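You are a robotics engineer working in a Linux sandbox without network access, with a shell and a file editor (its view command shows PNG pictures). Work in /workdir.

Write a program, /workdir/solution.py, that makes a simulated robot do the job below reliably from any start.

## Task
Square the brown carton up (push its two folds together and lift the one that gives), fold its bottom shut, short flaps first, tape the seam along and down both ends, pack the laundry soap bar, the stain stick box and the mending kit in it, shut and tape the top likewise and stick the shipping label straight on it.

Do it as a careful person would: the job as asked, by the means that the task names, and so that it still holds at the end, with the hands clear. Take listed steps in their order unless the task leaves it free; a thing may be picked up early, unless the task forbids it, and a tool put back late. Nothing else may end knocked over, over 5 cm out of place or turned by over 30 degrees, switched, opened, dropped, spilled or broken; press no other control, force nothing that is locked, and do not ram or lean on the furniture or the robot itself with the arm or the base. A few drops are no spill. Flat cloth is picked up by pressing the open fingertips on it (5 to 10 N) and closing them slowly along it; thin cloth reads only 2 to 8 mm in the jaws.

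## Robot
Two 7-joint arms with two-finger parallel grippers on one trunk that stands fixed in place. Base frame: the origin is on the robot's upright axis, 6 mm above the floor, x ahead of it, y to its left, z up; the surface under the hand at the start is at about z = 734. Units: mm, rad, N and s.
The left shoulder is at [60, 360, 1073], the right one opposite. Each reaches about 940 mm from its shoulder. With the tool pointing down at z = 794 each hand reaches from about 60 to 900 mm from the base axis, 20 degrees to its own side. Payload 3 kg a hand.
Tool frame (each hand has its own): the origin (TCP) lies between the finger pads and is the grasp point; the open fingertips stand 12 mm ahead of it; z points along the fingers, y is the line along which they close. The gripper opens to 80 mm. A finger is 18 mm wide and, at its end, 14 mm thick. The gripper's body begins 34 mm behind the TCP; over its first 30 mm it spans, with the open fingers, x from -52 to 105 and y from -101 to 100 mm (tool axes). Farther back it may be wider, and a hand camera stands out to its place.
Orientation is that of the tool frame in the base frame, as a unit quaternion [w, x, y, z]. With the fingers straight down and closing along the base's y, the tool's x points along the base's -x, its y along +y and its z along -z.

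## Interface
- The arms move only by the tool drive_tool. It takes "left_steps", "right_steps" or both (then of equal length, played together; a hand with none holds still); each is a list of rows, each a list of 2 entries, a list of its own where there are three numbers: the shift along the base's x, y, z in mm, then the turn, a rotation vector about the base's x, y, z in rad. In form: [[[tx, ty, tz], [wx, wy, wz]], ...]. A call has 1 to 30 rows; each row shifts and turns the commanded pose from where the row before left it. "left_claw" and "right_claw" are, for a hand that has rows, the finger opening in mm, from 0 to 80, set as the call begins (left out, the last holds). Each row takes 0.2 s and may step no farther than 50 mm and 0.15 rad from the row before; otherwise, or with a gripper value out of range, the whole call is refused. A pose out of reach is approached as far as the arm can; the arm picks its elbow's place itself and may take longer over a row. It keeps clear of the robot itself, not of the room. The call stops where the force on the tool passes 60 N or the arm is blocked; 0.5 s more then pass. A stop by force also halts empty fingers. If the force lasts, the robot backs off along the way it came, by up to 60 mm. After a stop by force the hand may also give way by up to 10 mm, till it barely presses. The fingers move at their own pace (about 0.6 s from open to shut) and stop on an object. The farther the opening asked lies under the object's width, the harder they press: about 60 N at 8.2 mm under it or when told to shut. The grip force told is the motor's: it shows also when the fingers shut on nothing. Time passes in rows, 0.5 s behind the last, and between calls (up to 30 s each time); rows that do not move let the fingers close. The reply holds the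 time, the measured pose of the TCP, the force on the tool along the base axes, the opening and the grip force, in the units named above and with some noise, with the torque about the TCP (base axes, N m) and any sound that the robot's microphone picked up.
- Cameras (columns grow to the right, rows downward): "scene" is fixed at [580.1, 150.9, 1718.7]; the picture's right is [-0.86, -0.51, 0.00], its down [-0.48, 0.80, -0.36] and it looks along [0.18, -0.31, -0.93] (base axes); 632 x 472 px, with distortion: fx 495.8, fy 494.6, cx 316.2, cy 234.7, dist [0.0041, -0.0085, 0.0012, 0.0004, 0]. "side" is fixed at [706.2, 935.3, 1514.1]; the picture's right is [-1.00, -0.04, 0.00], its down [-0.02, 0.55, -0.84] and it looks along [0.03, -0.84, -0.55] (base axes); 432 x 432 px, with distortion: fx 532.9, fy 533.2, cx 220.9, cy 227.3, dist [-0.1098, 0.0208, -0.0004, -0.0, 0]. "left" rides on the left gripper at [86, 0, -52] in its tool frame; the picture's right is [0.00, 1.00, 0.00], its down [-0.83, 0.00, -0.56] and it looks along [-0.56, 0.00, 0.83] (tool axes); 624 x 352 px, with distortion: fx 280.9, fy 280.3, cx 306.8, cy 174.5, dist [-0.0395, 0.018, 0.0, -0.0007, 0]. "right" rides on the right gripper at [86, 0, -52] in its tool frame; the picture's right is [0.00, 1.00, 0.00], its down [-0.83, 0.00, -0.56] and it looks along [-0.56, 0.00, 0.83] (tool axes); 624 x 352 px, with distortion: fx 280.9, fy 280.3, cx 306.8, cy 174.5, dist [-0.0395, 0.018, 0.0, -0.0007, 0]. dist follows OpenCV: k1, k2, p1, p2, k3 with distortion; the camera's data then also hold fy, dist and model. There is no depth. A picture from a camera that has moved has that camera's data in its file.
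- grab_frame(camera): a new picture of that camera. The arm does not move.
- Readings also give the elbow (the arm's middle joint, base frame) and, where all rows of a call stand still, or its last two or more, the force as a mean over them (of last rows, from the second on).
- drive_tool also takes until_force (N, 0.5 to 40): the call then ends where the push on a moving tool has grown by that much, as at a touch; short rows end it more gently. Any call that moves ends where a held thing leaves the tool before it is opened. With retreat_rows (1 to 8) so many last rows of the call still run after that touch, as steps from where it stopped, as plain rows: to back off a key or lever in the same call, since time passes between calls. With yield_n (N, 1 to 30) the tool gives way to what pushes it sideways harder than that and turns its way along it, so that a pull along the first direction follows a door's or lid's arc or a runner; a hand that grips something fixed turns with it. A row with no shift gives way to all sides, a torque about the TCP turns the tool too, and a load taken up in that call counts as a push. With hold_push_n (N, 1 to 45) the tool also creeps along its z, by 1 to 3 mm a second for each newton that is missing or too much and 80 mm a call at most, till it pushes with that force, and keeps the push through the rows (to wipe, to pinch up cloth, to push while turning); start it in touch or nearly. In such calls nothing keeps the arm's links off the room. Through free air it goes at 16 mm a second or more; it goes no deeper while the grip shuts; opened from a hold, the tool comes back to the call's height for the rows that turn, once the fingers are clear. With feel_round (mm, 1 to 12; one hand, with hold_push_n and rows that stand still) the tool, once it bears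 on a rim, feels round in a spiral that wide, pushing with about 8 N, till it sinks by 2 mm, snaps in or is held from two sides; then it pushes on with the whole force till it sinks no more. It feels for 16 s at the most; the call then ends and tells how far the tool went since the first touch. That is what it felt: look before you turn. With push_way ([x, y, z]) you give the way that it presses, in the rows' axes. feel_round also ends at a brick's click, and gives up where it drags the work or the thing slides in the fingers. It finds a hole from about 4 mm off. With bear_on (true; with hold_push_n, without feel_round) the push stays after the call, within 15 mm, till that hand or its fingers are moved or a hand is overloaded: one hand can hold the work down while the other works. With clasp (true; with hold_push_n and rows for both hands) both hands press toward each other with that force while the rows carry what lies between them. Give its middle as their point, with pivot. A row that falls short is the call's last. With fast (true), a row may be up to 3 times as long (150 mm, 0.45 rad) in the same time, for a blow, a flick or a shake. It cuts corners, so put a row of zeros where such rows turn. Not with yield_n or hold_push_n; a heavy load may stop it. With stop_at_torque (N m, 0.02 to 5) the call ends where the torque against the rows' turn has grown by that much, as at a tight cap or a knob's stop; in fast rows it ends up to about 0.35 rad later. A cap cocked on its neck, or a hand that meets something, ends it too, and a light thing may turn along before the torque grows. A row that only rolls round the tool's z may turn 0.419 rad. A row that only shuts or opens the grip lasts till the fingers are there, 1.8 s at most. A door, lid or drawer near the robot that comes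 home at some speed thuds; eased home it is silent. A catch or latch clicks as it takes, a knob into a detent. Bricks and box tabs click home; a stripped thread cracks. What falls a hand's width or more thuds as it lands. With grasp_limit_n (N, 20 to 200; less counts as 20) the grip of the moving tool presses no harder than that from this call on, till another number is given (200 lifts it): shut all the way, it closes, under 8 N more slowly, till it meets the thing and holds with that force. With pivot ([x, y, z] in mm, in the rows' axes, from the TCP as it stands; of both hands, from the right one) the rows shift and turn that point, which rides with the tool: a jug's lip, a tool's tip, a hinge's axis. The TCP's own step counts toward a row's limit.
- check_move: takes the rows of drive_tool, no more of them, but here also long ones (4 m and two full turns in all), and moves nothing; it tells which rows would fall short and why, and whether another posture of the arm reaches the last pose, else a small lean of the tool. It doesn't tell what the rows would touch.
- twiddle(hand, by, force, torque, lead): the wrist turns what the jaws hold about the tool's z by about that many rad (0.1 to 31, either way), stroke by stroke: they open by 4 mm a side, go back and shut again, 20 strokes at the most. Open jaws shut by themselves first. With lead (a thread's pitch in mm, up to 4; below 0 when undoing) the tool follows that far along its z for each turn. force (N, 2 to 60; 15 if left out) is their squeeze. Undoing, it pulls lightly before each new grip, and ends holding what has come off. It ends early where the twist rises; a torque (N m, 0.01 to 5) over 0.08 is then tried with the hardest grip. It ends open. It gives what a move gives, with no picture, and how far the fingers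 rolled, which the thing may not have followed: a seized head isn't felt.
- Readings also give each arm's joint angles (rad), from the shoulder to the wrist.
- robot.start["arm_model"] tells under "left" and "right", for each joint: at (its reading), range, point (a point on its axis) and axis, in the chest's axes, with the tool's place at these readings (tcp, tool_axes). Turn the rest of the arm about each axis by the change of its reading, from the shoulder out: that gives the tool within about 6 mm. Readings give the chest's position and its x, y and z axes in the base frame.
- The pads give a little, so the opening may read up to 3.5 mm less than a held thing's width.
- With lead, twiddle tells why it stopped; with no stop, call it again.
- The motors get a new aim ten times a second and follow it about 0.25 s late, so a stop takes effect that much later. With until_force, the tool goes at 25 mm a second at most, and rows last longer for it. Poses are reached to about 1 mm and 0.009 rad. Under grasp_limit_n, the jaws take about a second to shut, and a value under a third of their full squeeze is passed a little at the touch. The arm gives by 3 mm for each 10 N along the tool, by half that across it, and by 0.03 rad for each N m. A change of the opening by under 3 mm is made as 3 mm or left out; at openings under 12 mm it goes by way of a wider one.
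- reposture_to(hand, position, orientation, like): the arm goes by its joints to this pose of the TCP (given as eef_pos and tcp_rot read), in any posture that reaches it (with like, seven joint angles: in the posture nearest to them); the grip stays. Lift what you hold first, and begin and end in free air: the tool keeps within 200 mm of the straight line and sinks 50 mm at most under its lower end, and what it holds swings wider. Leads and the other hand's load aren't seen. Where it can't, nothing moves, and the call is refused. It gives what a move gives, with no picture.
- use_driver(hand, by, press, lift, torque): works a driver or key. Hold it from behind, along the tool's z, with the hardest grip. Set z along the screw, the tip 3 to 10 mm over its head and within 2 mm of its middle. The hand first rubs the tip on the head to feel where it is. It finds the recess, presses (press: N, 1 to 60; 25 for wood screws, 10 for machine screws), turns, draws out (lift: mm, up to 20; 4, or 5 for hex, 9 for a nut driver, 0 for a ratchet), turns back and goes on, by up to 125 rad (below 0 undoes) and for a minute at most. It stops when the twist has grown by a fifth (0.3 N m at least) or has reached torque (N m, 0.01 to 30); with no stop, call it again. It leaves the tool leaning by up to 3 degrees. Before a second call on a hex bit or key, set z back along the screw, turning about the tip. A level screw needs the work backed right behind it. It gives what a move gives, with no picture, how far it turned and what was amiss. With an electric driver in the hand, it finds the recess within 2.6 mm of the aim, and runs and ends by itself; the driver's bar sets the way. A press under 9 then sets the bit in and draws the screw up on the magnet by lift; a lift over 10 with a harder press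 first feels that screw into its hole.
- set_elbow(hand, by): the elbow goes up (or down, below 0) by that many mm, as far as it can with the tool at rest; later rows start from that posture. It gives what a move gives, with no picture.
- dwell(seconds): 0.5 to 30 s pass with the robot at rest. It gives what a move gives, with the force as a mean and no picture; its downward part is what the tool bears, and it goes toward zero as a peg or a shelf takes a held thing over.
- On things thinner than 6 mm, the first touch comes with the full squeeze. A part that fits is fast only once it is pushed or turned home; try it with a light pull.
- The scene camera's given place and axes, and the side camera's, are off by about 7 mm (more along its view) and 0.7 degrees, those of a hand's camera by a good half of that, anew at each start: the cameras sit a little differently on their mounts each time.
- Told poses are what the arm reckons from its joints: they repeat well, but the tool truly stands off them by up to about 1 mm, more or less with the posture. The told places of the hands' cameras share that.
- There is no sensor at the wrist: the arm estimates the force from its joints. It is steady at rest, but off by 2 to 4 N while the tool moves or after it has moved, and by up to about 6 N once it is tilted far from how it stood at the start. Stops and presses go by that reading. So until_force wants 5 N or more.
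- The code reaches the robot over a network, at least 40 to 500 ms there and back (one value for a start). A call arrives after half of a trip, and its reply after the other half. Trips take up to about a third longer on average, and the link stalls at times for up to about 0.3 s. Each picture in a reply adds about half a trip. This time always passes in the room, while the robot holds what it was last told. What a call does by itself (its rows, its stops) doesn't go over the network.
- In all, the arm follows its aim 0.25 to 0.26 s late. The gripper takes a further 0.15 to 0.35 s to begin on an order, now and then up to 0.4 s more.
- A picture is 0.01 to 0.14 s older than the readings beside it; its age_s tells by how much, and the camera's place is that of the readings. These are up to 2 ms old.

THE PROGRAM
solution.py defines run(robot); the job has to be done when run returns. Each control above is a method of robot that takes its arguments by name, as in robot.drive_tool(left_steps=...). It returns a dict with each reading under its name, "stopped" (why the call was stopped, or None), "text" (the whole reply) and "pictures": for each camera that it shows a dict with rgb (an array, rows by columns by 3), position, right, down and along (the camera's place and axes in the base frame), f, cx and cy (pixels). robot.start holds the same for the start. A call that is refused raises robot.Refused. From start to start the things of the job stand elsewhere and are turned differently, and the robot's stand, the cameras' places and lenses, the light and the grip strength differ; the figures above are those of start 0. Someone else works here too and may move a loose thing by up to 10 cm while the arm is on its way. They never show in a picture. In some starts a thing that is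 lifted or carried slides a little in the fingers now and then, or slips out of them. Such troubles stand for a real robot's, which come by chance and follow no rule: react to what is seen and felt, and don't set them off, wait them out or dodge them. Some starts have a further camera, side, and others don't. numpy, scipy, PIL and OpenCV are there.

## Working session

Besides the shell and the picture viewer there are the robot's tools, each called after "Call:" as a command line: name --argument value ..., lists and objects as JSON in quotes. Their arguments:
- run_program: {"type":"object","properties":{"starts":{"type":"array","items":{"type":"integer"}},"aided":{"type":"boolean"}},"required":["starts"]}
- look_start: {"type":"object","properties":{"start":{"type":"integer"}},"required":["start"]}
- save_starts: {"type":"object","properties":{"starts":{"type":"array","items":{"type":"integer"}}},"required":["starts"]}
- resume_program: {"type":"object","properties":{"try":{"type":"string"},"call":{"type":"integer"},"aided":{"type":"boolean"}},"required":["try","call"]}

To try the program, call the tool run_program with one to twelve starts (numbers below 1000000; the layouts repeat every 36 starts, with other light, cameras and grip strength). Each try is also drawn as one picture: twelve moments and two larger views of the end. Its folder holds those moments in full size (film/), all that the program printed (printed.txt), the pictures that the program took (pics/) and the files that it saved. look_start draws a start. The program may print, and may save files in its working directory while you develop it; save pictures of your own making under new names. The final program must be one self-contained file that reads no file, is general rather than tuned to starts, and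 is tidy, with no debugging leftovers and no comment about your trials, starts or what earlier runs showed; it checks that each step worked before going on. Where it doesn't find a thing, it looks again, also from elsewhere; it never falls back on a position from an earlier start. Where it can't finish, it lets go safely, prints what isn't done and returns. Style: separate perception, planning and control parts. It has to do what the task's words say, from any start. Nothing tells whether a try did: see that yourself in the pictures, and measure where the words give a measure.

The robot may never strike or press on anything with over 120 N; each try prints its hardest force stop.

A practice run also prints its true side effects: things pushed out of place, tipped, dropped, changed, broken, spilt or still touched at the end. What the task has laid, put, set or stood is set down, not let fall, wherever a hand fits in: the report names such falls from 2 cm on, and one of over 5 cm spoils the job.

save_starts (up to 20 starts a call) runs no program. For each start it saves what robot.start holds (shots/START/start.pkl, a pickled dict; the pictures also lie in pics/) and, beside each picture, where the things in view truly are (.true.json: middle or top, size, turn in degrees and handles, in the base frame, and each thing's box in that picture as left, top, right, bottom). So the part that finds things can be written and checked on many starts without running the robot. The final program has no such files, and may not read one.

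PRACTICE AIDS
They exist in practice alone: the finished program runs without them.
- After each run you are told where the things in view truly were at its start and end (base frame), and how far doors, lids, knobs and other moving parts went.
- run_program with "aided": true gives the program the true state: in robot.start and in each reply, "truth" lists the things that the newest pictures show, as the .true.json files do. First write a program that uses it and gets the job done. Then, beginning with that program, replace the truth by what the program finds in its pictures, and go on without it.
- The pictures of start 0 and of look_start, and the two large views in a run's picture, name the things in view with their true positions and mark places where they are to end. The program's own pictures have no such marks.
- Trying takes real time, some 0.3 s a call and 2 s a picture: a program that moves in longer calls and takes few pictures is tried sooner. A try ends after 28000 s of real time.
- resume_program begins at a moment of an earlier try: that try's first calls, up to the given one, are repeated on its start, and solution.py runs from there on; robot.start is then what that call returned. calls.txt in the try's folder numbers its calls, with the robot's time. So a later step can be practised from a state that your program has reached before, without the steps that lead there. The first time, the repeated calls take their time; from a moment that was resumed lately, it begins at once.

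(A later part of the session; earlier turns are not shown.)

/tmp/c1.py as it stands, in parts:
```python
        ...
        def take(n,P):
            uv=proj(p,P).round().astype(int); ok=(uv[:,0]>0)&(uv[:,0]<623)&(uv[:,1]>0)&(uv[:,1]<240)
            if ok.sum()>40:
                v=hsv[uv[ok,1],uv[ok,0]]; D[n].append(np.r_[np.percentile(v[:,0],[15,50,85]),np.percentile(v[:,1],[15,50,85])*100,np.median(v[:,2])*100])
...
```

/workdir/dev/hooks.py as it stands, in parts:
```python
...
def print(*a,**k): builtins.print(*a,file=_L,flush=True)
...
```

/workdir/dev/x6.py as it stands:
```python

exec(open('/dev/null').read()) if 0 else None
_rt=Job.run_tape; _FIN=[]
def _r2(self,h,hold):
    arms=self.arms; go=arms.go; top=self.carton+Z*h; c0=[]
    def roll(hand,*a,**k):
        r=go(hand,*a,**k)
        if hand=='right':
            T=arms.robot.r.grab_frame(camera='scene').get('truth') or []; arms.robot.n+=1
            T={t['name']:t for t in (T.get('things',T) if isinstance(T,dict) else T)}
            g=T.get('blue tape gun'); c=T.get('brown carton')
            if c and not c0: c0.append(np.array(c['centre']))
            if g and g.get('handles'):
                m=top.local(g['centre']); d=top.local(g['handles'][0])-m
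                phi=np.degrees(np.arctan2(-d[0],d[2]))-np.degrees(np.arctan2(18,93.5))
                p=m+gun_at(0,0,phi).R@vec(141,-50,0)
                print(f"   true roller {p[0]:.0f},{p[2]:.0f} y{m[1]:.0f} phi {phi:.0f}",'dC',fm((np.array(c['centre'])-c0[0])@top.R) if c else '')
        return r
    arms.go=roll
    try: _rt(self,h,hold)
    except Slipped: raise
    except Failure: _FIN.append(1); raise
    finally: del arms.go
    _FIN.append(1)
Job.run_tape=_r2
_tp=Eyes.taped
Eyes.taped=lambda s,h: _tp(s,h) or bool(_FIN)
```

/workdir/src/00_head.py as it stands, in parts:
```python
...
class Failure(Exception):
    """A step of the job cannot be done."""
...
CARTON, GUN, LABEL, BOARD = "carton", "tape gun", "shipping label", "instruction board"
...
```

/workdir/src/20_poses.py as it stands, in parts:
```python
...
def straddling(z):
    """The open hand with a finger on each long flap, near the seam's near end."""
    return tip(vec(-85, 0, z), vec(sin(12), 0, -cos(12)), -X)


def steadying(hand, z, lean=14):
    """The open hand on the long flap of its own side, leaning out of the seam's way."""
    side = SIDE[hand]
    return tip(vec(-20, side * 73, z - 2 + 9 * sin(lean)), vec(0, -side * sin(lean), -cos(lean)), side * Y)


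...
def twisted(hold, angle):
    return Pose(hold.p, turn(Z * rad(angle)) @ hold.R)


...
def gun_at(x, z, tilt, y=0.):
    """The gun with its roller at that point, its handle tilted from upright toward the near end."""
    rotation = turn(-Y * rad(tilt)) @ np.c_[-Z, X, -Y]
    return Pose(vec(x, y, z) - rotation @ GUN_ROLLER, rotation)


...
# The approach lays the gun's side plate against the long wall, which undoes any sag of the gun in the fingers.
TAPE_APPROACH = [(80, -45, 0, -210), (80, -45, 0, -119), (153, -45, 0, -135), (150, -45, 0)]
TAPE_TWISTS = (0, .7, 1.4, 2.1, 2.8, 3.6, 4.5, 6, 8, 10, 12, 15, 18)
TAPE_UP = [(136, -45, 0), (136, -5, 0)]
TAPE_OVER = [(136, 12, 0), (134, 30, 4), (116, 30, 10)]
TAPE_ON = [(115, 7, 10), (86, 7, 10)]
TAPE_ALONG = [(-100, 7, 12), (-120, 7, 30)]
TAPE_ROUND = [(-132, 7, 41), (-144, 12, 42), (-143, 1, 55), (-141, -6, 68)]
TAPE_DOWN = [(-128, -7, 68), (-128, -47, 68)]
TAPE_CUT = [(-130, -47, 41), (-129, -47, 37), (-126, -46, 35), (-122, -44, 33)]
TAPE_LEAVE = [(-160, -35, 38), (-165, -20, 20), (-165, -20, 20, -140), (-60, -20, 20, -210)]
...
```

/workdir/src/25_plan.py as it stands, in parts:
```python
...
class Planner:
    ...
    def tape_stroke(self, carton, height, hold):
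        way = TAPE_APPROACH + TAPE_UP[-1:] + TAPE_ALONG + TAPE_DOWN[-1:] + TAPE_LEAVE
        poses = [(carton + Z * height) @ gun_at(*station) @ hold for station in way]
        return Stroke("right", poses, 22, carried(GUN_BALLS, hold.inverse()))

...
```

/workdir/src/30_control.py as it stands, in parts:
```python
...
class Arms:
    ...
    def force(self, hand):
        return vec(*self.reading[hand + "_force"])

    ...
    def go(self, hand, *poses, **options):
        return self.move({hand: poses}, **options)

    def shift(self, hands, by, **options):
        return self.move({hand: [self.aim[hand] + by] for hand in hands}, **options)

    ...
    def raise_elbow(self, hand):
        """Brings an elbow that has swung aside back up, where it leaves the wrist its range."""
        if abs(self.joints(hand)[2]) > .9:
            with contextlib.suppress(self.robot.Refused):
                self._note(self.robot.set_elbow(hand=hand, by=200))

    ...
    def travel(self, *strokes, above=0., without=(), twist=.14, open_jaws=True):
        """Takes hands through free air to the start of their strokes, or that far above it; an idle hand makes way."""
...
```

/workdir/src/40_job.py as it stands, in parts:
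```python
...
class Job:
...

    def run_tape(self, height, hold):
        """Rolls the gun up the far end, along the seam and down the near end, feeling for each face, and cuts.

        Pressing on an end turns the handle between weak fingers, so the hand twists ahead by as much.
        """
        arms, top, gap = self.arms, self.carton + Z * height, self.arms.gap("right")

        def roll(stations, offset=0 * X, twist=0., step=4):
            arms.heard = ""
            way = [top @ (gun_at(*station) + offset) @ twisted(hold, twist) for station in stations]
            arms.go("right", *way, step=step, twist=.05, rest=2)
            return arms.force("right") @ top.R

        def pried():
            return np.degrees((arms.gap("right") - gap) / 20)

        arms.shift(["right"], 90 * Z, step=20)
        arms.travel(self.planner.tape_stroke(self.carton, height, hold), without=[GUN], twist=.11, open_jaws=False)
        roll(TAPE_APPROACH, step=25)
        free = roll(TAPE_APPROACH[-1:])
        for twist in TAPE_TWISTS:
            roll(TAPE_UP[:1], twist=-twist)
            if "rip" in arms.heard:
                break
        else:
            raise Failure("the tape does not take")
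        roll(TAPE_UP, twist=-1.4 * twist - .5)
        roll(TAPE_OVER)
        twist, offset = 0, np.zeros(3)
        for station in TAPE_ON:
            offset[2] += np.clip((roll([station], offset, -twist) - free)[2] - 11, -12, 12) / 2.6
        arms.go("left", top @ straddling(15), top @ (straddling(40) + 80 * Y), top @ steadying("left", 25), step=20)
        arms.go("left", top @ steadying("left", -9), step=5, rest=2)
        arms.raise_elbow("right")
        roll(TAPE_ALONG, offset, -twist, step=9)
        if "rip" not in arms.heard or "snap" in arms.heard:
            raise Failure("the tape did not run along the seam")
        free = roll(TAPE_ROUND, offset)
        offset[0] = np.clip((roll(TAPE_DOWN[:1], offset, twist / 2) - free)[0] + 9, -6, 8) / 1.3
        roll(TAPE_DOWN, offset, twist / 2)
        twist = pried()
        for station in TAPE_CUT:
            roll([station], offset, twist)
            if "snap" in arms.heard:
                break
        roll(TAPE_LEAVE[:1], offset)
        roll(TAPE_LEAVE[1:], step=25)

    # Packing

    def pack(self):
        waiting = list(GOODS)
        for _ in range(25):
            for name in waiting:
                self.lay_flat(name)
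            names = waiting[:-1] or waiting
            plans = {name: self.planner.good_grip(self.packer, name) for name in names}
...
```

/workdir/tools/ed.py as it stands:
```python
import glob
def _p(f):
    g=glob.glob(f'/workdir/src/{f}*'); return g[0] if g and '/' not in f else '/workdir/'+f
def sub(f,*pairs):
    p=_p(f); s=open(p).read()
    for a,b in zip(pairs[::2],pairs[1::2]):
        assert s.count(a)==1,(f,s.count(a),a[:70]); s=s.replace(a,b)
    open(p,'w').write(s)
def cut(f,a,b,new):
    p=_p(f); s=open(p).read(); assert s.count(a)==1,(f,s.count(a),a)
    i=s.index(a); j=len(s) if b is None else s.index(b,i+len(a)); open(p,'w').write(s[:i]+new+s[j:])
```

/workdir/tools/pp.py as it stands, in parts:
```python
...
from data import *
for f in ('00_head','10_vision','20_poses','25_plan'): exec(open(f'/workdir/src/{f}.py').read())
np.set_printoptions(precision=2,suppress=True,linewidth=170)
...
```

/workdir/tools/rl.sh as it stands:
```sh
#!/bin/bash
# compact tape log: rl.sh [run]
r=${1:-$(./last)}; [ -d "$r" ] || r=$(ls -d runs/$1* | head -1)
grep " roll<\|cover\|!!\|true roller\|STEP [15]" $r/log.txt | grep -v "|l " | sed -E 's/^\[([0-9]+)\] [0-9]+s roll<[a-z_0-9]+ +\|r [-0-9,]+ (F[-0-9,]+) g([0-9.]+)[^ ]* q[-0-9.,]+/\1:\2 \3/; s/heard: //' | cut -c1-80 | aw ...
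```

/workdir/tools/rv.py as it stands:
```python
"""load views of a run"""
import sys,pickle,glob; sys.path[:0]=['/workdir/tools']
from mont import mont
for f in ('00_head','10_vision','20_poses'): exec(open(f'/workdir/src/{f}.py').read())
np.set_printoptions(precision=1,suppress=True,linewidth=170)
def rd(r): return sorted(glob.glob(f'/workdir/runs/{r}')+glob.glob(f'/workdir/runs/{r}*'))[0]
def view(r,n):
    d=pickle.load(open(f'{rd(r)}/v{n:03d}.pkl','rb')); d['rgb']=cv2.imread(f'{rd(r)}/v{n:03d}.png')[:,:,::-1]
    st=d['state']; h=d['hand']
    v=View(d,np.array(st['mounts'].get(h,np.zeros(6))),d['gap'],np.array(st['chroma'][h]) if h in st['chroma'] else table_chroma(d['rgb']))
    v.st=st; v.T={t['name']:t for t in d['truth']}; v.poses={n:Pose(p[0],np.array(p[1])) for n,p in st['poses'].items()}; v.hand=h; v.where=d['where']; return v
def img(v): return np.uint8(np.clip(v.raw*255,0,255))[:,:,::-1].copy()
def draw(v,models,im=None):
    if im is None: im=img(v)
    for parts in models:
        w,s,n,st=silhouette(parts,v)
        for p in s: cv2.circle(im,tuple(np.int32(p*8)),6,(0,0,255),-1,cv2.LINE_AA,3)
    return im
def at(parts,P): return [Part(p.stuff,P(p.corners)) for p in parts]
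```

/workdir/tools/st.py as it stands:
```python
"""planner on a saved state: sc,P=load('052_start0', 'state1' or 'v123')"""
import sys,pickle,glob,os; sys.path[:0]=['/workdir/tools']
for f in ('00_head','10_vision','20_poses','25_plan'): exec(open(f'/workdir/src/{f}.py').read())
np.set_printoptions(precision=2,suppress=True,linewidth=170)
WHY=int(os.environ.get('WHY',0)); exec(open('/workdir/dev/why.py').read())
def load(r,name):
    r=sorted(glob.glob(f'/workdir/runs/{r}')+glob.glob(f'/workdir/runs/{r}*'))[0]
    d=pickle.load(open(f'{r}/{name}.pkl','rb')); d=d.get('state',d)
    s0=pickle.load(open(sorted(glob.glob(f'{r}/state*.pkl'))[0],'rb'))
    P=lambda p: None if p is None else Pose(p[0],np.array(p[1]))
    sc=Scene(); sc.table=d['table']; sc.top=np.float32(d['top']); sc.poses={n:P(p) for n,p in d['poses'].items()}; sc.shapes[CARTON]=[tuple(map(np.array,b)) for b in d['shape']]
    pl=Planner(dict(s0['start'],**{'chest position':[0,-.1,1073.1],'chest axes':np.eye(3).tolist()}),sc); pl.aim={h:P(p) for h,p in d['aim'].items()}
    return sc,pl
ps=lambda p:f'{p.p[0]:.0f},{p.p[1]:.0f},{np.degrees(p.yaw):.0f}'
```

View /tmp/m.png

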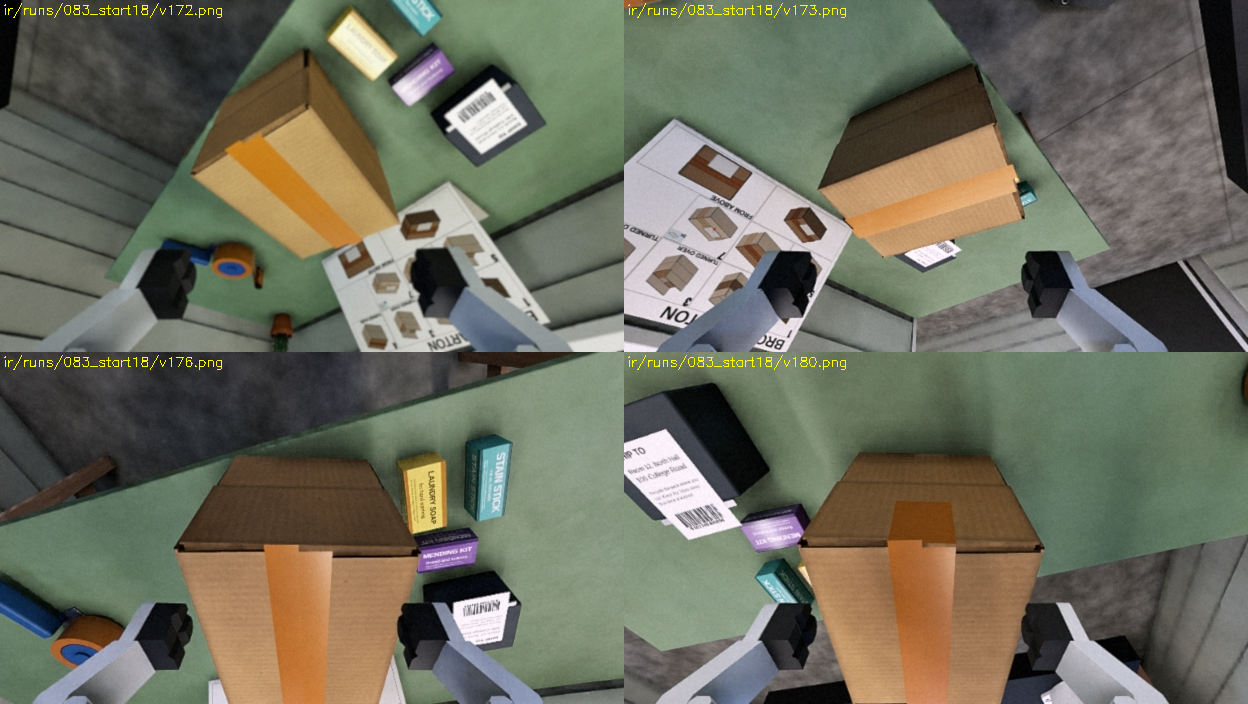

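```bash
cd /workdir; sed -n 1,22p src/25_plan.py; sed -n 84,280p src/25_plan.py; grep " roll<" runs/083_start18/log.txt | tail -9 | cut -c1-130
```

```text
# ----------------------------------------------------------------------------
# Planning II: reach, clearance, and the choice of places and grips
# ----------------------------------------------------------------------------

NO_LOAD = np.zeros((0, 4))

# Poses that a hand (or, with no hand, a thing) goes through; load holds balls (x, y, z, radius) that go along.
Stroke = namedtuple("Stroke", "hand poses gap load", defaults=(80, NO_LOAD))
Plan = namedtuple("Plan", "option strokes")

HAND_BALLS = np.array(
    [(0, y, -59, 22) for y in range(-80, 81, 20)] + [(0, y, -80, 30) for y in range(-72, 73, 36)]
    + [(x, y, -47, 10) for x in (-10, 10) for y in (-91, 91)]
    + [(-40, y, z, 13) for y in (-6, 6) for z in (-58, -72)]
    + [(95, 0, -69, 19), (60, 0, -82, 12), (-50, -50, -130, 18)] + [(0, 0, z, 44) for z in (-140, -175, -210, -240)], float)
GUN_BALLS = vec((39, 9, 29, 58), (100, -35, 29, 32), (135, -42, 29, 32), (-135, -18, 29, 22))
HANGING_GUN_BALLS = vec((0, 0, 160, 100), (0, 0, 230, 100))
LABEL_BALLS = vec((-20, 0, 45, 25), (20, 0, 45, 25), (-20, 0, 90, 30), (20, 0, 90, 30))


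class Arm:
    """The kinematics of one arm, for many postures at once."""

    EASY = vec(.2, -.1, .1, 2.2, 0, 1, 0)

    def __init__(self, start, hand):
        model, chest = start["arm_model"][hand], Pose(start["chest position"], np.array(start["chest axes"]).T)
        self.zero = np.array(model["at"])
        self.low, self.high = np.array(model["range"]).T
        self.points, self.axes = chest(model["point"]), np.array([chest.R @ unit(axis) for axis in model["axis"]])
        self.tool = chest @ Pose(model["tcp"], np.array(model["tool_axes"]).T)
        self.crosses = np.array([np.cross(np.eye(3), axis) for axis in self.axes])

    def forward(self, joints):
        """The tool's places and rotations, and a point on each joint's axis with that axis."""
        rotation, shift = np.tile(np.eye(3), (len(joints), 1, 1)), np.zeros((len(joints), 3))
        points, ways = np.empty((2, len(joints), 7, 3))
        for k, cross in enumerate(self.crosses):
            points[:, k], ways[:, k] = rotation @ self.points[k] + shift, rotation @ self.axes[k]
            angle = (joints[:, k] - self.zero[k])[:, None, None]
            rotation = rotation @ (np.eye(3) + np.sin(angle) * cross + (1 - np.cos(angle)) * (cross @ cross))
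            shift = points[:, k] - rotation @ self.points[k]
        return rotation @ self.tool.p + shift, rotation @ self.tool.R, points, ways

    def solve(self, places, rotations, joints, rounds):
        """Postures for the poses, found from the given ones, and their slack; the last joint is left free."""
        middle, half = (self.low + self.high) / 2, (self.high - self.low) / 2
        for left in range(rounds, -1, -1):
            tool, rotation, points, ways = self.forward(joints)
            miss = np.c_[(places - tool) / 300, rotvec(rotations @ rotation.transpose(0, 2, 1))]
            if not left:
                break
            rates = np.concatenate([np.cross(ways, tool[:, None] - points) / 300, ways], 2)
            jacobian = rates.transpose(0, 2, 1)
            ease = .4 * ((joints - middle) / half) ** 7 * (1, 1, 1, 1, 1, 1, 0) + .03 * (joints - self.EASY) * (1, 1, 1, 0, 0, 0, 0)
            ease = -ease[..., None] * (left > 4)
            step = (ease + rates @ np.linalg.solve(jacobian @ rates + 2e-3 * np.eye(6), miss[..., None] - jacobian @ ease))[..., 0]
            joints = joints + step / np.maximum(1, np.abs(step).max(1, keepdims=True) / .35)
            joints[:, :6] = np.clip(joints[:, :6], self.low[:6], self.high[:6])
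        slack = np.minimum(joints - self.low - (0, 0, 0, .5, 0, 0, 0), self.high - joints)[:, :6].min(1)
        return joints, np.where(300 * np.linalg.norm(miss, axis=1) < 3, slack, -1)

    def roll_to(self, rotations, joints):
        """The postures with their last joint turned as near to the rotations as it can bring them."""
        _, rotation, _, ways = self.forward(joints)
        rest = Rotation.from_matrix(rotations @ rotation.transpose(0, 2, 1)).as_quat()
        return joints + np.outer(wrap(2 * np.arctan2(np.sum(rest[:, :3] * ways[:, 6], 1), rest[:, 3])), np.eye(7)[6])

    def follow(self, places, rotations):
        """Postures along each of several ways, and the least slack to a joint's limit on each."""
        postures, slack = self._follow_from(self.EASY, places, rotations)
        for twist in (1.5, -1.5):
            tight = np.flatnonzero(slack < .15)
            if len(tight):
                others, gained = self._follow_from(self.EASY + twist * np.eye(7)[4], places[tight], rotations[tight])
                better = gained > slack[tight] + .1
                postures[tight[better]], slack[tight[better]] = others[better], gained[better]
        return postures, slack

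    def _follow_from(self, seed, places, rotations):
        joints, postures, slacks = np.tile(seed, (len(places), 1)), [], []
        for k in range(places.shape[1]):
            joints, slack = self.solve(places[:, k], rotations[:, k], self.roll_to(rotations[:, k], joints), 14 if k else 30)
            postures.append(joints)
            slacks.append(slack)
        postures = np.stack(postures, 1)
        roll = postures[:, :, 6]
        off_middle = (roll.min(1) + roll.max(1) - self.low[6] - self.high[6]) / 2
        roll += (wrap(off_middle) - off_middle)[:, None]
        return postures, np.min(slacks + [roll.min(1) - self.low[6], self.high[6] - roll.max(1)], 0)

    def wrist_balls(self, joints):
        """The middles of balls, 56 mm in radius, that fill the wrist and the forearm."""
        _, _, points, ways = self.forward(joints.reshape(-1, 7))
        wrist = [points[:, 4] + off * ways[:, 5] for off in (30, -15, -55, -90)]
        forearm = [points[:, 4] + part * (points[:, 3] - points[:, 4]) for part in (.25, .5, .75, 1)]
        return np.stack(wrist + forearm, 1).reshape(*joints.shape[:-1], -1, 3)


def stacked(ways):
    return np.array([[pose.p for pose in way] for way in ways]), np.array([[pose.R for pose in way] for way in ways])


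def slants(*leans):
    """The slants of a hand that points down: none, and each of the leans toward all sides."""
    return [0 * X] + [np.tan(rad(lean)) * vec(cos(way), sin(way), 0) for lean in leans for way in range(0, 360, 45)]


def shortfall(value, wanted):
    """A cost that grows as a value falls short of what is wanted, without bound below 0."""
    return np.where(value > 0, 3 * np.maximum(1 - value / wanted, 0) ** 2, np.inf)


class Planner:
    """Chooses, among the ways of doing a step, one within reach and clear of the other things."""

    TUBE = vec(2 * HALF_TUBE, 2 * HALF_LONG, 2 * HALF_WIDE)
    STANDING = vec(2 * HALF_LONG, 2 * HALF_WIDE, OPEN_HEIGHT)

    def __init__(self, start, scene):
        self.arms = {hand: Arm(start, hand) for hand in HANDS}
        self.scene = scene

    def _room(self, centres, radii, obstacles, floor=True):
        gaps = [box.distance(centres) for box in obstacles] + [centres[..., 2] - self.scene.table + (20 if floor else 1e3)]
        return (np.min(gaps, 0) - radii).min(-1)

    def _hand_room(self, stroke, places, rotations, obstacles, floor=True):
        """The clearance of a hand and its load at each of the poses."""
        def centres(balls):
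            return places[..., None, :] + balls[:, :3] @ np.swapaxes(rotations, -1, -2)

        if stroke.hand is None:
            return self._room(centres(stroke.load), stroke.load[:, 3], obstacles, floor=False)
        light = np.r_[finger_balls(stroke.gap), stroke.load]
        return np.minimum(self._room(centres(light), light[:, 3], obstacles, floor=False),
                          self._room(centres(HAND_BALLS), HAND_BALLS[:, 3], obstacles, floor))

    def _arm_cost(self, strokes, obstacles):
        costs = np.zeros(len(strokes))
        for hand, arm in self.arms.items():
            own = [k for k, stroke in enumerate(strokes) if stroke.hand == hand]
            if own:
                postures, slack = arm.follow(*stacked([strokes[k].poses for k in own]))
                room = self._room(arm.wrist_balls(postures), 62, obstacles).min(1)
                costs[own] = shortfall(slack - .03, .4) + shortfall(room, 25)
        return costs

    def choose(self, options, strokes_of, obstacles, cost_of=lambda option: 0, room=20, least=0):
        """The option that costs least, counting tight clearance and tight reach, as a plan; or None."""
        options = list(options)
        costs = np.array([cost_of(option) for option in options], float)
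        plans = {k: strokes_of(options[k]) for k in np.flatnonzero(np.isfinite(costs))}

        def charge(batch, cost_of_strokes):
            for number in range(len(plans[batch[0]])):
                batch = [k for k in batch if np.isfinite(costs[k])]
                if batch:
                    costs[batch] += cost_of_strokes([plans[k][number] for k in batch])

        def hand_cost(strokes):
            ways = stacked([stroke.poses for stroke in strokes])
            return shortfall(self._hand_room(strokes[0], *ways, obstacles).min(1) - least, room)

        if plans:
            charge(list(plans), hand_cost)
        order, done, best = np.argsort(costs), 0, np.inf
        while done < len(order) and costs[order[done]] < best - .3:
            charge(order[done:done + 150], lambda strokes: self._arm_cost(strokes, obstacles))
            done += 150
            best = costs[order[:done]].min()
        if not np.isfinite(best):
            return None
        winner = order[np.argmin(costs[order[:done]])]
        return Plan(options[winner], plans[winner])

    def _body_room(self, stroke, postures, obstacles):
        """The clearance of the hand, its load and the arm in each of the postures."""
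        arm = self.arms[stroke.hand]
        places, rotations, _, _ = arm.forward(postures)
        low = np.r_[[(0, 0, 0, FINGERTIP)], stroke.load]
        heights = places[:, 2:] + rotations[:, 2] @ low[:, :3].T - low[:, 3] - self.scene.table
        return np.min([self._hand_room(stroke, places, rotations, obstacles), heights.min(1),
                       self._room(arm.wrist_balls(postures), 56, obstacles)], 0)

    def route(self, stroke, start, joints, obstacles):
        """A way up, across and down to the stroke's first pose, and the posture wanted before going down.

        The way across is lifted to clear the things, and bent toward the shoulder to stay within reach.
        """
        arm, goal = self.arms[stroke.hand], stroke.poses[0]
        wanted = arm.follow(*stacked([stroke.poses]))[0][0, 0]
        parts = np.r_[0, 0, np.linspace(0, 1, 13), 1, 1]
        seeds = joints + np.outer(parts, wanted - joints)
        rotations = arm.forward(seeds)[1]
        rotations[:3], rotations[-3:] = start.R, goal.R
        lifts, bends = np.array(list(itertools.product(range(0, 401, 25), (0, 60, 140))), float).T
        line = start.p + np.outer(parts, goal.p - start.p)
        inward = np.outer(np.sqrt(4 * parts * (1 - parts)), unit((arm.points[1] - line.mean(0)) * (1, 1, 0)))
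        places = line + bends[:, None, None] * inward
        places[:, 2:-2, 2] = np.maximum(places[:, 2:-2, 2], min(start.p[2], goal.p[2]) + lifts[:, None])
        places[:, [1, -2]] = (places[:, [0, -1]] + places[:, [2, -3]]) / 2
        postures, slack = arm.solve(places.reshape(-1, 3), np.tile(rotations, (len(lifts), 1, 1)), np.tile(seeds, (len(lifts), 1)), 20)
        room = self._body_room(stroke, postures, obstacles).reshape(len(lifts), -1)
        postures, slack = postures.reshape(len(lifts), -1, 7), slack.reshape(len(lifts), -1)
        sweep = np.linalg.norm((goal.p - start.p)[:2]) + 100 * np.linalg.norm(rotvec(goal.R @ start.R.T))
        needed = np.minimum(30, np.minimum(room[0, 0] + .3 * sweep * parts, room[0, -1] + .3 * sweep * (1 - parts)))
        cost = (lifts + bends) / 400 + np.maximum(needed - room, 0).max(1) / 15 + np.maximum(-room, 0).max(1)
        best = np.argmin(cost + 3 * (slack < 0).sum(1) + .3 * (slack < .1).sum(1))
        return [Pose(p, R) for p, R in zip(places[best, 2:-2], rotations[2:-2])], postures[best, -3]

    def can_swing(self, stroke, joints, wanted, obstacles):
        """Whether the arm can go by its joints from one posture to the other without touching anything."""
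        room = self._body_room(stroke, np.linspace(joints, wanted, 15), obstacles)
        return room.min() > min(25, room[0] - 3, room[-1] - 3)

    def viewpoint(self, hand, target, azimuths, pitch, distance, obstacles):
[146] 390s roll<roll  |r 462,-79,1115 F1,-2,0 g23.0/20.4 q0.1,-0.4,0.3,2.7,2.0,0.9,0.4 heard: rip, rip, rip
[147] 391s roll<roll  |r 454,-76,1112 F-1,-0,1 g23.0/20.0 q0.1,-0.5,0.3,2.7,2.0,0.9,0.3 heard: rip
[149] 398s roll<roll  |r 366,-52,1059 F1,0,-4 g22.3/20.3 q0.2,-0.6,0.5,2.9,2.5,0.9,-0.3
[150] 402s roll<roll  |r 345,-46,1023 F1,-1,-4 g22.3/19.9 q0.2,-0.5,0.7,3.0,2.8,1.0,-0.7
[152] 404s roll<roll  |r 356,-50,1022 F-3,-0,-5 g24.0/20.1 q0.1,-0.5,0.6,3.0,2.7,1.0,-0.7
[154] 408s roll<roll  |r 361,-51,982 F-1,0,-6 g24.8/20.5 q0.1,-0.3,0.7,3.0,2.7,1.1,-0.8
[156] 414s roll<roll  |r 417,-66,1042 F-6,1,-3 g26.9/20.5 q0.1,-0.4,0.5,2.8,2.4,1.0,-0.3 heard: snap
[158] 417s roll<roll  |r 398,-61,1058 F0,-0,-5 g22.4/20.1 q0.1,-0.5,0.5,2.9,2.3,0.9,0.0
[160] 423s roll<roll  |r 487,-303,1089 F0,1,-3 g21.9/20.3 q-0.2,-0.3,-0.1,2.6,1.4,1.3,0.5
```

```bash
cd /workdir; sed -n 280,300p src/25_plan.py; sed -n 344,360p src/25_plan.py; sed -n 401,475p src/25_plan.py; ./py - <<'E'
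from st import *
sc,P=load('083_start18','state5')
a=P.arms['right']; print([ (k,v) for k,v in a.__dict__.items() if k in('low','high')])
E
```

```text
    def viewpoint(self, hand, target, azimuths, pitch, distance, obstacles):
        """A stroke to where the hand's camera sees the target, or None; earlier azimuths are preferred."""
        plan = self.choose(itertools.product(range(len(azimuths)), (0, 12, -12, 24), (1, 1.2, 1.45)),
                           lambda o: [Stroke(hand, [viewing(target, azimuths[o[0]], pitch + o[1], distance * o[2])])],
                           obstacles, lambda o: o[0] / 4 + abs(o[1]) / 30 + 2 * o[2], room=50)
        return plan and plan.strokes[0]

    def table_touch(self, is_bare):
        """Where a hand can feel the table's height."""
        spots = [pose for pose in self._places([0], (200, 400), 40)
                 if self.scene.overhang(pose, (70, 70)) < 0 and is_bare(pose(block((-25, 0, 25), (-25, 0, 25), [0])))]
        return self.choose(itertools.product(HANDS, spots), lambda o: [Stroke(o[0], [pressing(o[1].p, 0)], 14)],
                           self.scene.obstacles(), lambda o: self._distance(o[0], o[1].p) / 500, least=12)

    def dragging_carton(self, shift):
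        """The press on the flat carton by which it is drawn along the table."""
        carton = self.scene.poses[CARTON]
        plan = self.choose(itertools.product(HANDS, range(-120, 61, 30)),
                           lambda o: [Stroke(o[0], [carton @ pressing(vec(0, -60, 14) + part * shift, o[1]) for part in (0, 1)], 50)],
                           self.scene.obstacles(CARTON), lambda o: abs(o[1]) / 200)
        return plan and Plan(carton @ Pose(shift), plan.strokes)
    def _places(self, yaws, reach=(120, 150), pitch=30):
        """Poses on the table round the carton's present place."""
        x, y, _ = self.scene.poses[CARTON].p
        return [flat(x + dx, y + dy, self.scene.table, rad(yaw)) for dx in np.arange(-reach[0], reach[0] + 1, pitch)
                for dy in np.arange(-reach[1], reach[1] + 1, pitch) for yaw in yaws]

    def _place_cost(self, pose, size):
        return (shortfall(22 - self.scene.overhang(pose, size), 35)
                + np.linalg.norm(pose.p - self.scene.poses[CARTON].p) / 600)

    def _footprint(self, *poses):
        return Stroke(None, poses, load=edge_balls(self.STANDING * (1, 1, 0), 20))

    def _distance(self, hand, point):
        return np.linalg.norm((point - self.arms[hand].points[1])[:2])

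    def short_flap_facing(self, hand, pose):
    def tape_stroke(self, carton, height, hold):
        way = TAPE_APPROACH + TAPE_UP[-1:] + TAPE_ALONG + TAPE_DOWN[-1:] + TAPE_LEAVE
        poses = [(carton + Z * height) @ gun_at(*station) @ hold for station in way]
        return Stroke("right", poses, 22, carried(GUN_BALLS, hold.inverse()))

    def gun_grip(self):
        """How the gun is held; the plan's option is the hand's pose in the gun's frame."""
        gun = self.scene.poses[GUN]
        holds = {holding_gun(back, lean): abs(lean - 15) / 10 for back, lean in ((0, 0), (0, 8), (0, 15), (22, 22), (26, 32))}
        return self.choose(holds, lambda hold: [Stroke("right", [gun @ hold + Z * up for up in (90, 0, 150)], 56)],
                           self.scene.obstacles(GUN), holds.get)

    def gun_flipping(self):
        """How and where a gun that lies plate up is turned over."""
        gun = self.scene.poses[GUN]
        places = [flat(x, y, self.scene.table, rad(yaw)) for x in range(540, 721, 45) for y in range(-640, -399, 40) for yaw in (-40, 0, 40)]

        def strokes_of(option):
            ways = gun_flip(gun, *option)
            return [Stroke(None, option[:1], load=GUN_BALLS), Stroke("right", ways[0][::2] + ways[1][::3], 56)]

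        def cost_of(option):
            return abs(option[0].yaw) + abs(option[2]) / 30 + shortfall(-self.scene.overhang(option[0], (310, 130)), 40)

        options = [(place, facing, lean) for place in places for facing in (1, -1) for lean in (0, 25, -25) if (facing, lean) != (1, -25)]
        return self.choose(options, strokes_of, self.scene.obstacles(GUN), cost_of, room=50)

    def gun_aside(self, strokes):
        """Where the gun can lie, within reach, without hindering the strokes."""
        gun, hold = self.scene.poses[GUN], self.gun_grip_apart()[0]
        places = [flat(*gun.p + (x, y, 0), yaw) for x in range(-100, 41, 20) for y in range(-260, -19, 20) for yaw in (0, gun.yaw)]

        def cost_of(place):
            return (np.linalg.norm(place.p - gun.p) / 200 + shortfall(self.room_left_by(GUN, place, strokes) - 10, 25)
                    + shortfall(-self.scene.overhang(place, (180, 120)), 20))

        return self.choose(places, lambda place: [Stroke("right", [place @ hold], 56, carried(GUN_BALLS, hold.inverse()))],
                           self.scene.obstacles(GUN), cost_of)

    def taping_place(self, height):
        """Where the carton stands, seam toward the robot, to have its long flaps shut and taped."""
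        hold, grip = self.gun_grip_apart()

        def beside_gun(pose):
            strokes = [self._footprint(pose), Stroke("left", [pose @ straddling(height + 80), pose @ steadying("left", height)])]
            strokes += [Stroke(hand, [pose @ on_long_flap(hand, height, angle) for angle in (-20, 95)], 60) for hand in HANDS]
            if height == OPEN_HEIGHT:
                return strokes + self._tumble_strokes(pose, flat(*pose.p, 0), self.STANDING, 1, self.FLIP_CONTACTS[0], -65)[1:]
            return strokes + [Stroke("left", [(pose + Z * height) @ step for step in laying(0)[::6]], 0)]

        def cost_of(pose):
            room = min(self._room_beside(pose, height + 50, grip), self.room_left_by(GUN, self.scene.poses[GUN], beside_gun(pose)))
            left_arm_off_seam = unit(pose.local(self.arms["left"].points[1])[:2])[1]
            return self._place_cost(pose, self.STANDING) + shortfall(room, 20) + shortfall(left_arm_off_seam - .1, .4)

        def best(places):
            places = [pose + X * max(over - 18, 0) for pose in places if (over := self.scene.overhang(pose, self.STANDING)) < 48]
            return self.choose(places, lambda pose: [self.tape_stroke(pose, height, hold)] + beside_gun(pose),
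                               self.scene.obstacles(CARTON, GUN), cost_of)

        plan = best(self._places(range(-30, 21, 10), (150, 210))) or best(self._places(range(-25, 16, 5), (150, 210), 15))
        return plan and best([plan.option @ flat(x, y, 0, rad(yaw)) for x, y, yaw in block((0, -10, 10), (0, -15, 15), (0, -5, 5))])

    def gun_grip_apart(self):
        carton = self.scene.poses.pop(CARTON)
        plan = self.gun_grip()
        self.scene.poses[CARTON] = carton
        if plan is None:
            raise Failure("the tape gun is out of reach")
        return plan.option, plan.strokes[0]

    def _room_beside(self, carton, height, stroke):
        box = Box(carton, (-HALF_LONG, -HALF_WIDE, 0), (HALF_LONG, HALF_WIDE, height))
        return self._hand_room(stroke, *stacked([stroke.poses]), [box]).min()

[('low', array([-2.86, -1.73, -2.86,  0.1 , -2.86, -0.58, -3.65])), ('high', array([2.86, 1.73, 2.86, 3.04, 2.86, 3.12, 2.08]))]
```

```bash
cd /workdir; ./py - <<'E'
from ed import *
import re
s=open('src/40_job.py').read()
a=s.index('    def run_tape('); b=s.index('    # Packing')
s=s[:a]+'''    def run_tape(self, height, hold):
        """Rolls the gun up the far end, along the seam and down the near end, feeling for each face, and cuts.

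        Pressing on an end turns the handle between weak fingers, so the hand twists ahead till the tape is heard to take.
        """
        arms, top, gap = self.arms, self.carton + Z * height, self.arms.gap("right")

        def roll(stations, lift=0., twist=0., step=4):
            arms.heard = ""
            way = [top @ (gun_at(*station) + lift * Z) @ twisted(hold, twist) for station in stations]
            arms.go("right", *way, step=step, twist=.05, rest=2)
            return arms.force("right")[2]

        def roll_on_end(stations, sense, lift=0.):
            for twist in TAPE_TWISTS:
                roll(stations[:1], lift, sense * twist)
                if "rip" in arms.heard:
                    return roll(stations, lift, sense * min(1.4 * twist + .5, twist + 5))
            raise Failure("the tape does not take")

        arms.shift(["right"], 90 * Z, step=20)
        arms.travel(self.planner.tape_stroke(self.carton, height, hold), without=[GUN], twist=.11, open_jaws=False)
        roll(TAPE_APPROACH, step=25)
        roll_on_end(TAPE_UP, -1)
        free, lift = roll(TAPE_OVER), 0
        for station in TAPE_ON:
            lift += np.clip(roll([station], lift) - free - 11, -12, 12) / 2.6
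        arms.go("left", top @ straddling(15), top @ (straddling(40) + 80 * Y), top @ steadying("left", 25), step=20)
        arms.go("left", top @ steadying("left", -9), step=5, rest=2)
        arms.raise_elbow("right")
        roll(TAPE_ALONG, lift, step=9)
        if "rip" not in arms.heard or "snap" in arms.heard:
            raise Failure("the tape did not run along the seam")
        roll(TAPE_ROUND, lift)
        roll_on_end(TAPE_DOWN, 1, lift)
        twist = min(np.degrees((arms.gap("right") - gap) / 20), 12)
        for station in TAPE_CUT:
            roll([station], lift, twist)
            if "snap" in arms.heard:
                break
        roll(TAPE_LEAVE[:1], lift)
        roll(TAPE_LEAVE[1:], step=25)

'''+s[b:]
open('src/40_job.py','w').write(s)
sub('20_poses','12, 15, 18)','12, 15, 18, 22, 26, 30, 35)','TAPE_DOWN = [(-128, -7, 68), (-128, -47, 68)]','TAPE_DOWN = [(-134, -9, 68), (-131, -11, 68), (-131, -44, 68)]',
'TAPE_CUT = [(-130, -47, 41), (-129, -47, 37), (-126, -46, 35), (-122, -44, 33)]','TAPE_CUT = [(-130, -44, 41), (-129, -44, 37), (-126, -44, 35), (-122, -43, 33)]')
E
./build from=074_start18:5 last=5 extra=dev/x6.py
```

```text
resume 074_start18 call 95
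```

Call:
resume_program --try "074_start18" --call 95 --aided true

```text
start 18: the program ran to its end; ended at 548 s after 124 calls; force stops 0; side effects: none; picture: runs/084_start18/film.png
truly, at the start (base frame, mm): brown carton middle [677.0, -153.0, 742.0], turned -90.0 degrees; laundry soap bar middle [595.0, 46.0, 758.0], turned 0.0 degrees; brown carton inside top [632.0, -154.0, 829.0], turned -90.0 degrees; stain stick box middle [595.0, 126.0, 759.0], turned 0.0 degrees; mending kit middle [703.0, 74.0, 755.0], turned 86.0 degrees; shipping label middle [805.0, 102.0, 816.0], turned -90.0 degrees; brown carton back bottom flap middle [584.0, -324.0, 752.0], turned to 0.0 degrees (shut 90.0, open 0.0); brown carton back wall middle [678.0, -323.0, 752.0], turned to 178.0 degrees (shut 90.0, open 0.0); brown carton front bottom flap middle [583.0, -154.0, 742.0], turned to 0.0 degrees (shut 90.0, open 0.0); brown carton left bottom flap middle [586.0, -119.0, 749.0], turned to 0.0 degrees (shut 90.0, open 0.0); brown carton left wall middle [676.0, -118.0, 749.0], turned to 2.0 degrees (shut 90.0, open 0.0); brown carton back top flap middle [772.0, -323.0, 752.0], turned to 0.0 degrees (shut 90.0, open 0.0); brown carton front top flap middle [770.0, -153.0, 742.0], turned to 0.0 degrees (shut 90.0, open 0.0); brown carton left top flap middle [766.0, -118.0, 749.0], turned to 0.0 degrees (shut 90.0, open 0.0); blue tape gun middle [704.0, -589.0, 770.0], turned 10.0 degrees; label feeder middle [831.0, 103.0, 778.0], turned -90.0 degrees
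truly, at the end (base frame, mm): brown carton middle [603.0, -208.0, 877.0], turned -15.0 degrees; laundry soap bar middle [595.0, 46.0, 758.0], turned 0.0 degrees; brown carton inside top [625.0, -125.0, 922.0], turned -15.0 degrees; stain stick box middle [595.0, 126.0, 759.0], turned 0.0 degrees; mending kit middle [703.0, 74.0, 755.0], turned 86.0 degrees; shipping label middle [805.0, 102.0, 816.0], turned -90.0 degrees; brown carton right bottom flap middle [705.0, -144.0, 924.0], turned to 90.5 degrees (shut 90.0, open 0.0); brown carton right wall middle [746.0, -157.0, 877.0], turned to 87.7 degrees (shut 90.0, open 0.0); brown carton back bottom flap middle [645.0, -76.0, 954.0], turned to 53.4 degrees (shut 90.0, open 0.0); brown carton front bottom flap middle [612.0, -175.0, 954.0], turned to 53.4 degrees (shut 90.0, open 0.0); brown carton back wall middle [654.0, -42.0, 877.0], turned to 92.3 degrees (shut 90.0, open 0.0); brown carton right top flap middle [746.0, -157.0, 787.0], turned to 0.0 degrees (shut 90.0, open 0.0); brown carton left bottom flap middle [552.0, -107.0, 923.0], turned to 90.7 degrees (shut 90.0, open 0.0); brown carton back top flap middle [654.0, -43.0, 783.0], turned to 0.2 degrees (shut 90.0, open 0.0); brown carton front top flap middle [603.0, -207.0, 783.0], turned to 1.6 degrees (shut 90.0, open 0.0); brown carton left wall middle [511.0, -94.0, 877.0], turned to 87.7 degrees (shut 90.0, open 0.0)
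truly, parts that move: brown carton back bottom flap turns from 90 (shut) to 0 (open) degrees: 0 at the start, 0 to 90.3 on the way, 53.4 at the end; brown carton back wall turns from 90 (shut) to 0 (open) degrees: 178 at the start, 92.2 to 178 on the way, 92.3 at the end; brown carton front bottom flap turns from 90 (shut) to 0 (open) degrees: 0 at the start, 0 to 90.3 on the way, 53.4 at the end; brown carton left bottom flap turns from 90 (shut) to 0 (open) degrees: 0 at the start, 0 to 90.7 on the way, 90.7 at the end; brown carton left wall turns from 90 (shut) to 0 (open) degrees: 2 at the start, 2 to 87.8 on the way, 87.7 at the end; brown carton back top flap turns from 90 (shut) to 0 (open) degrees: 0 at the start, -0.5 to 1.6 on the way, 0.2 at the end; brown carton front top flap turns from 90 (shut) to 0 (open) degrees: 0 at the start, 0 to 2.3 on the way, 1.6 at the end; brown carton left top flap turns from 90 (shut) to 0 (open) degrees: 0 at the start, 0 to 0 on the way, -0 at the end
ALL DONE sim 548s real 305s
```

```bash
cd /workdir; tools/rl.sh | tail -n +14
```

```text
159:F5,-1,-4 24.8 |  135,-53 y0 phi -1 dC 0,0,0
161:F5,-1,-3 25.8 |  136,-54 y0 phi -0 dC 0,0,0
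163:F5,-0,-3 27.2 |  137,-54 y0 phi -0 dC 0,0,0
165:F4,-0,-4 28.6 |  137,-54 y0 phi -0 dC 0,0,0
167:F5,-1,-3 30.3 |  137,-56 y-1 phi -0 dC 0,0,0
169:F6,-0,-3 32.6 |  136,-57 y-1 phi -1 dC 0,0,0
171:F6,-0,-4 34.7 |  138,-57 y-1 phi 0 dC 0,0,0
173:F6,-0,-3 37.7 |  137,-59 y-3 phi -0 dC 0,0,0
  !! Failure the tape does not take
  !! Slipped stopped in row 7 (right hand): the held thing left the tool; the co
     tape_cover -> (0.54 0.00 0.00) 
```

```bash
cd /workdir; tools/rl.sh | head -16; grep -n "!!" -B3 runs/084_start18/log.txt | cut -c1-200 | head -30
```

```text
=== STEP 5 tape the bottom call 95 real 0s cpu 0s
  !! Slipped stopped in row 5 (right hand): the held thing left the tool; the co
     tape_cover -> (0.50 0.00 0.00) 
139:F1,-0,-4 21.9 |  149,-52 y1 phi -1 dC 0,0,0
141:F2,-1,-4 21.9 |  137,-52 y0 phi 0 dC 0,0,0
143:F3,-2,-4 22.1 |  137,-52 y0 phi 0 dC 0,0,0
145:F3,-2,-5 22.1 |  136,-51 y0 phi -0 dC 0,0,0
147:F4,-1,-4 22.3 |  136,-52 y0 phi -0 dC 0,0,0
149:F4,-1,-3 22.6 |  136,-51 y0 phi -0 dC 0,0,0
151:F5,-1,-4 23.0 |  136,-52 y0 phi -0 dC 0,0,0
153:F4,-0,-4 23.0 |  136,-52 y0 phi -0 dC 0,0,0
155:F5,-1,-4 23.6 |  137,-52 y0 phi 0 dC 0,0,0
157:F4,-0,-4 24.5 |  137,-52 y0 phi 0 dC 0,0,0
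159:F5,-1,-4 24.8 |  135,-53 y0 phi -1 dC 0,0,0
161:F5,-1,-3 25.8 |  136,-54 y0 phi -0 dC 0,0,0
163:F5,-0,-3 27.2 |  137,-54 y0 phi -0 dC 0,0,0
10-[103] 318s grip_gun<tape  |r 665,-614,772 F-0,1,2 g55.9 q-0.3,0.7,-0.1,1.9,0.5,0.3,-1.0
11-[104] 320s jaws<grip_gun  |r 664,-614,770 F-0,1,1 g21.9/20.4 q-0.3,0.7,-0.1,1.9,0.5,0.3,-1.0
12-[105] 322s run_tape<_r2  |r 664,-613,857 F-0,-0,1 g0.0/15.6 q-0.3,0.5,-0.1,2.0,0.5,0.5,-1.0 stopped in row 5 (right hand): the held thing left the tool; the commanded pose is now the measured one
13:  !! Slipped stopped in row 5 (right hand): the held thing left the tool; the commanded pose is now the
--
85-   true roller 138,-57 y-1 phi 0 dC 0,0,0
86-[173] 435s roll<roll  |r 791,-172,1066 F6,-0,-3 g37.7/20.1 q-0.1,0.7,0.1,1.5,1.4,1.3,1.7
87-   true roller 137,-59 y-3 phi -0 dC 0,0,0
88:  !! Failure the tape does not take
89-[175] 442s _cross<travel  |r 672,-582,1144 F0,2,-2 g21.9/19.7 q-0.3,0.2,-0.1,1.7,0.3,1.1,-0.5
90-[176] 444s _cross<travel  |r 660,-626,1143 F1,0,-2 g21.9/20.0 q-0.3,0.2,-0.1,1.7,0.2,1.1,-0.8
91-[177] 446s travel<set_down  |r 660,-627,950 F1,2,2 g0.0/15.2 q-0.4,0.4,-0.1,1.9,0.3,0.6,-0.9 heard: thud stopped in row 7 (right hand): the held thing left the tool; the commanded pose is now the m
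92:  !! Slipped stopped in row 7 (right hand): the held thing left the tool; the commanded pose is now the
```

```bash
cd /workdir; cat tools/ends.py | head -30; ./py - <<'E'
from ed import *
sub('20_poses','TAPE_APPROACH = [(80, -45, 0, -210), (80, -45, 0, -119), (153, -45, 0, -135), (150, -45, 0)]','TAPE_APPROACH = [(80, -45, 0, -210), (80, -45, 0, -119), (153, -45, 0, -135), (150, -30, 0)]','TAPE_UP = [(136, -45, 0), (136, -5, 0)]','TAPE_UP = [(136, -30, 0), (136, -3, 0)]')
E
./build from=074_start18:5 last=5 extra=dev/x6.py
```

```text
"""ends.py run:n[:h] ... -> rectified visible end walls and top"""
import sys; sys.path[:0]=['/workdir/tools']
from rv import *
def rect(v,C,h):
    out=[]
    for s in (-1,1):
        g=C(np.stack(np.meshgrid([s*124.],np.arange(-95,95,1.),np.arange(h+8,h-112,-1.),indexing='ij'),-1)[0].transpose(1,0,2))
        im=np.uint8(np.clip(v.at(v.raw,g),0,1)**.6*255)[:,:,::-1].copy()
        if s*C.local(v.camera.p)[0]>135:
            d=C.R[:,0]*s; cv2.putText(im,f'{v.n} {np.degrees(np.arctan2(d[1],d[0])):.0f}',(2,12),0,.45,(0,255,255),1); out.append(im)
    return out
ims=[]
for a in sys.argv[1:]:
    r,n,*h=a.split(':'); v=view(r,int(n)); v.n=n; h=float(h[0]) if h else SHUT_HEIGHT
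    t=v.T['brown carton']; y=rad(t['yaw']); P=v.poses[CARTON]
    cs=[flat(t['centre'][0]-s*87*np.sin(y),t['centre'][1]+s*87*np.cos(y),v.st['table'],y) for s in (1,-1)]
    ims+=rect(v,min(cs,key=lambda c:np.linalg.norm(c.p-P.p)),h)
while len(ims)%6: ims.append(0*ims[0])
cv2.imwrite('/tmp/m.png',np.vstack([np.hstack(ims[k:k+6]) for k in range(0,len(ims),6)]))
resume 074_start18 call 95
```

Call:
resume_program --try "074_start18" --call 95 --aided true

```text
start 18: the program ran to its end; ended at 477 s after 98 calls; force stops 0; side effects: none; picture: runs/085_start18/film.png
truly, at the start (base frame, mm): brown carton middle [677.0, -153.0, 742.0], turned -90.0 degrees; laundry soap bar middle [595.0, 46.0, 758.0], turned 0.0 degrees; brown carton inside top [632.0, -154.0, 829.0], turned -90.0 degrees; stain stick box middle [595.0, 126.0, 759.0], turned 0.0 degrees; mending kit middle [703.0, 74.0, 755.0], turned 86.0 degrees; shipping label middle [805.0, 102.0, 816.0], turned -90.0 degrees; brown carton back bottom flap middle [584.0, -324.0, 752.0], turned to 0.0 degrees (shut 90.0, open 0.0); brown carton back wall middle [678.0, -323.0, 752.0], turned to 178.0 degrees (shut 90.0, open 0.0); brown carton front bottom flap middle [583.0, -154.0, 742.0], turned to 0.0 degrees (shut 90.0, open 0.0); brown carton left bottom flap middle [586.0, -119.0, 749.0], turned to 0.0 degrees (shut 90.0, open 0.0); brown carton left wall middle [676.0, -118.0, 749.0], turned to 2.0 degrees (shut 90.0, open 0.0); brown carton back top flap middle [772.0, -323.0, 752.0], turned to 0.0 degrees (shut 90.0, open 0.0); brown carton front top flap middle [770.0, -153.0, 742.0], turned to 0.0 degrees (shut 90.0, open 0.0); brown carton left top flap middle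 [766.0, -118.0, 749.0], turned to 0.0 degrees (shut 90.0, open 0.0); blue tape gun middle [704.0, -589.0, 770.0], turned 10.0 degrees; label feeder middle [831.0, 103.0, 778.0], turned -90.0 degrees
truly, at the end (base frame, mm): brown carton middle [604.0, -208.0, 877.0], turned -15.0 degrees; laundry soap bar middle [595.0, 46.0, 758.0], turned 0.0 degrees; brown carton inside top [626.0, -124.0, 922.0], turned -15.0 degrees; stain stick box middle [595.0, 126.0, 759.0], turned 0.0 degrees; mending kit middle [703.0, 74.0, 755.0], turned 86.0 degrees; shipping label middle [805.0, 102.0, 816.0], turned -90.0 degrees; brown carton right bottom flap middle [706.0, -143.0, 924.0], turned to 90.6 degrees (shut 90.0, open 0.0); brown carton right wall middle [747.0, -156.0, 877.0], turned to 87.8 degrees (shut 90.0, open 0.0); brown carton back bottom flap middle [644.0, -83.0, 928.0], turned to 90.3 degrees (shut 90.0, open 0.0); brown carton front bottom flap middle [615.0, -166.0, 928.0], turned to 90.1 degrees (shut 90.0, open 0.0); brown carton back wall middle [655.0, -42.0, 877.0], turned to 92.2 degrees (shut 90.0, open 0.0); brown carton right top flap middle [747.0, -156.0, 787.0], turned to 0.0 degrees (shut 90.0, open 0.0); brown carton left bottom flap middle [553.0, -106.0, 923.0], turned to 90.8 degrees (shut 90.0, open 0.0); brown carton back top flap middle [655.0, -42.0, 783.0], turned to 0.8 degrees (shut 90.0, open 0.0); brown carton front top flap middle [604.0, -207.0, 783.0], turned to 1.1 degrees (shut 90.0, open 0.0); brown carton left wall middle [512.0, -93.0, 877.0], turned to 87.8 degrees (shut 90.0, open 0.0)
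truly, parts that move: brown carton back bottom flap turns from 90 (shut) to 0 (open) degrees: 0 at the start, 0 to 90.4 on the way, 90.3 at the end; brown carton back wall turns from 90 (shut) to 0 (open) degrees: 178 at the start, 92.2 to 178 on the way, 92.2 at the end; brown carton front bottom flap turns from 90 (shut) to 0 (open) degrees: 0 at the start, 0 to 90.3 on the way, 90.1 at the end; brown carton left bottom flap turns from 90 (shut) to 0 (open) degrees: 0 at the start, 0 to 91 on the way, 90.8 at the end; brown carton left wall turns from 90 (shut) to 0 (open) degrees: 2 at the start, 2 to 87.8 on the way, 87.8 at the end; brown carton back top flap turns from 90 (shut) to 0 (open) degrees: 0 at the start, 0 to 1.6 on the way, 0.8 at the end; brown carton front top flap turns from 90 (shut) to 0 (open) degrees: 0 at the start, 0 to 1.7 on the way, 1.1 at the end; brown carton left top flap turns from 90 (shut) to 0 (open) degrees: 0 at the start, 0 to 0 on the way, -0 at the end
ALL DONE sim 476s real 295s
```

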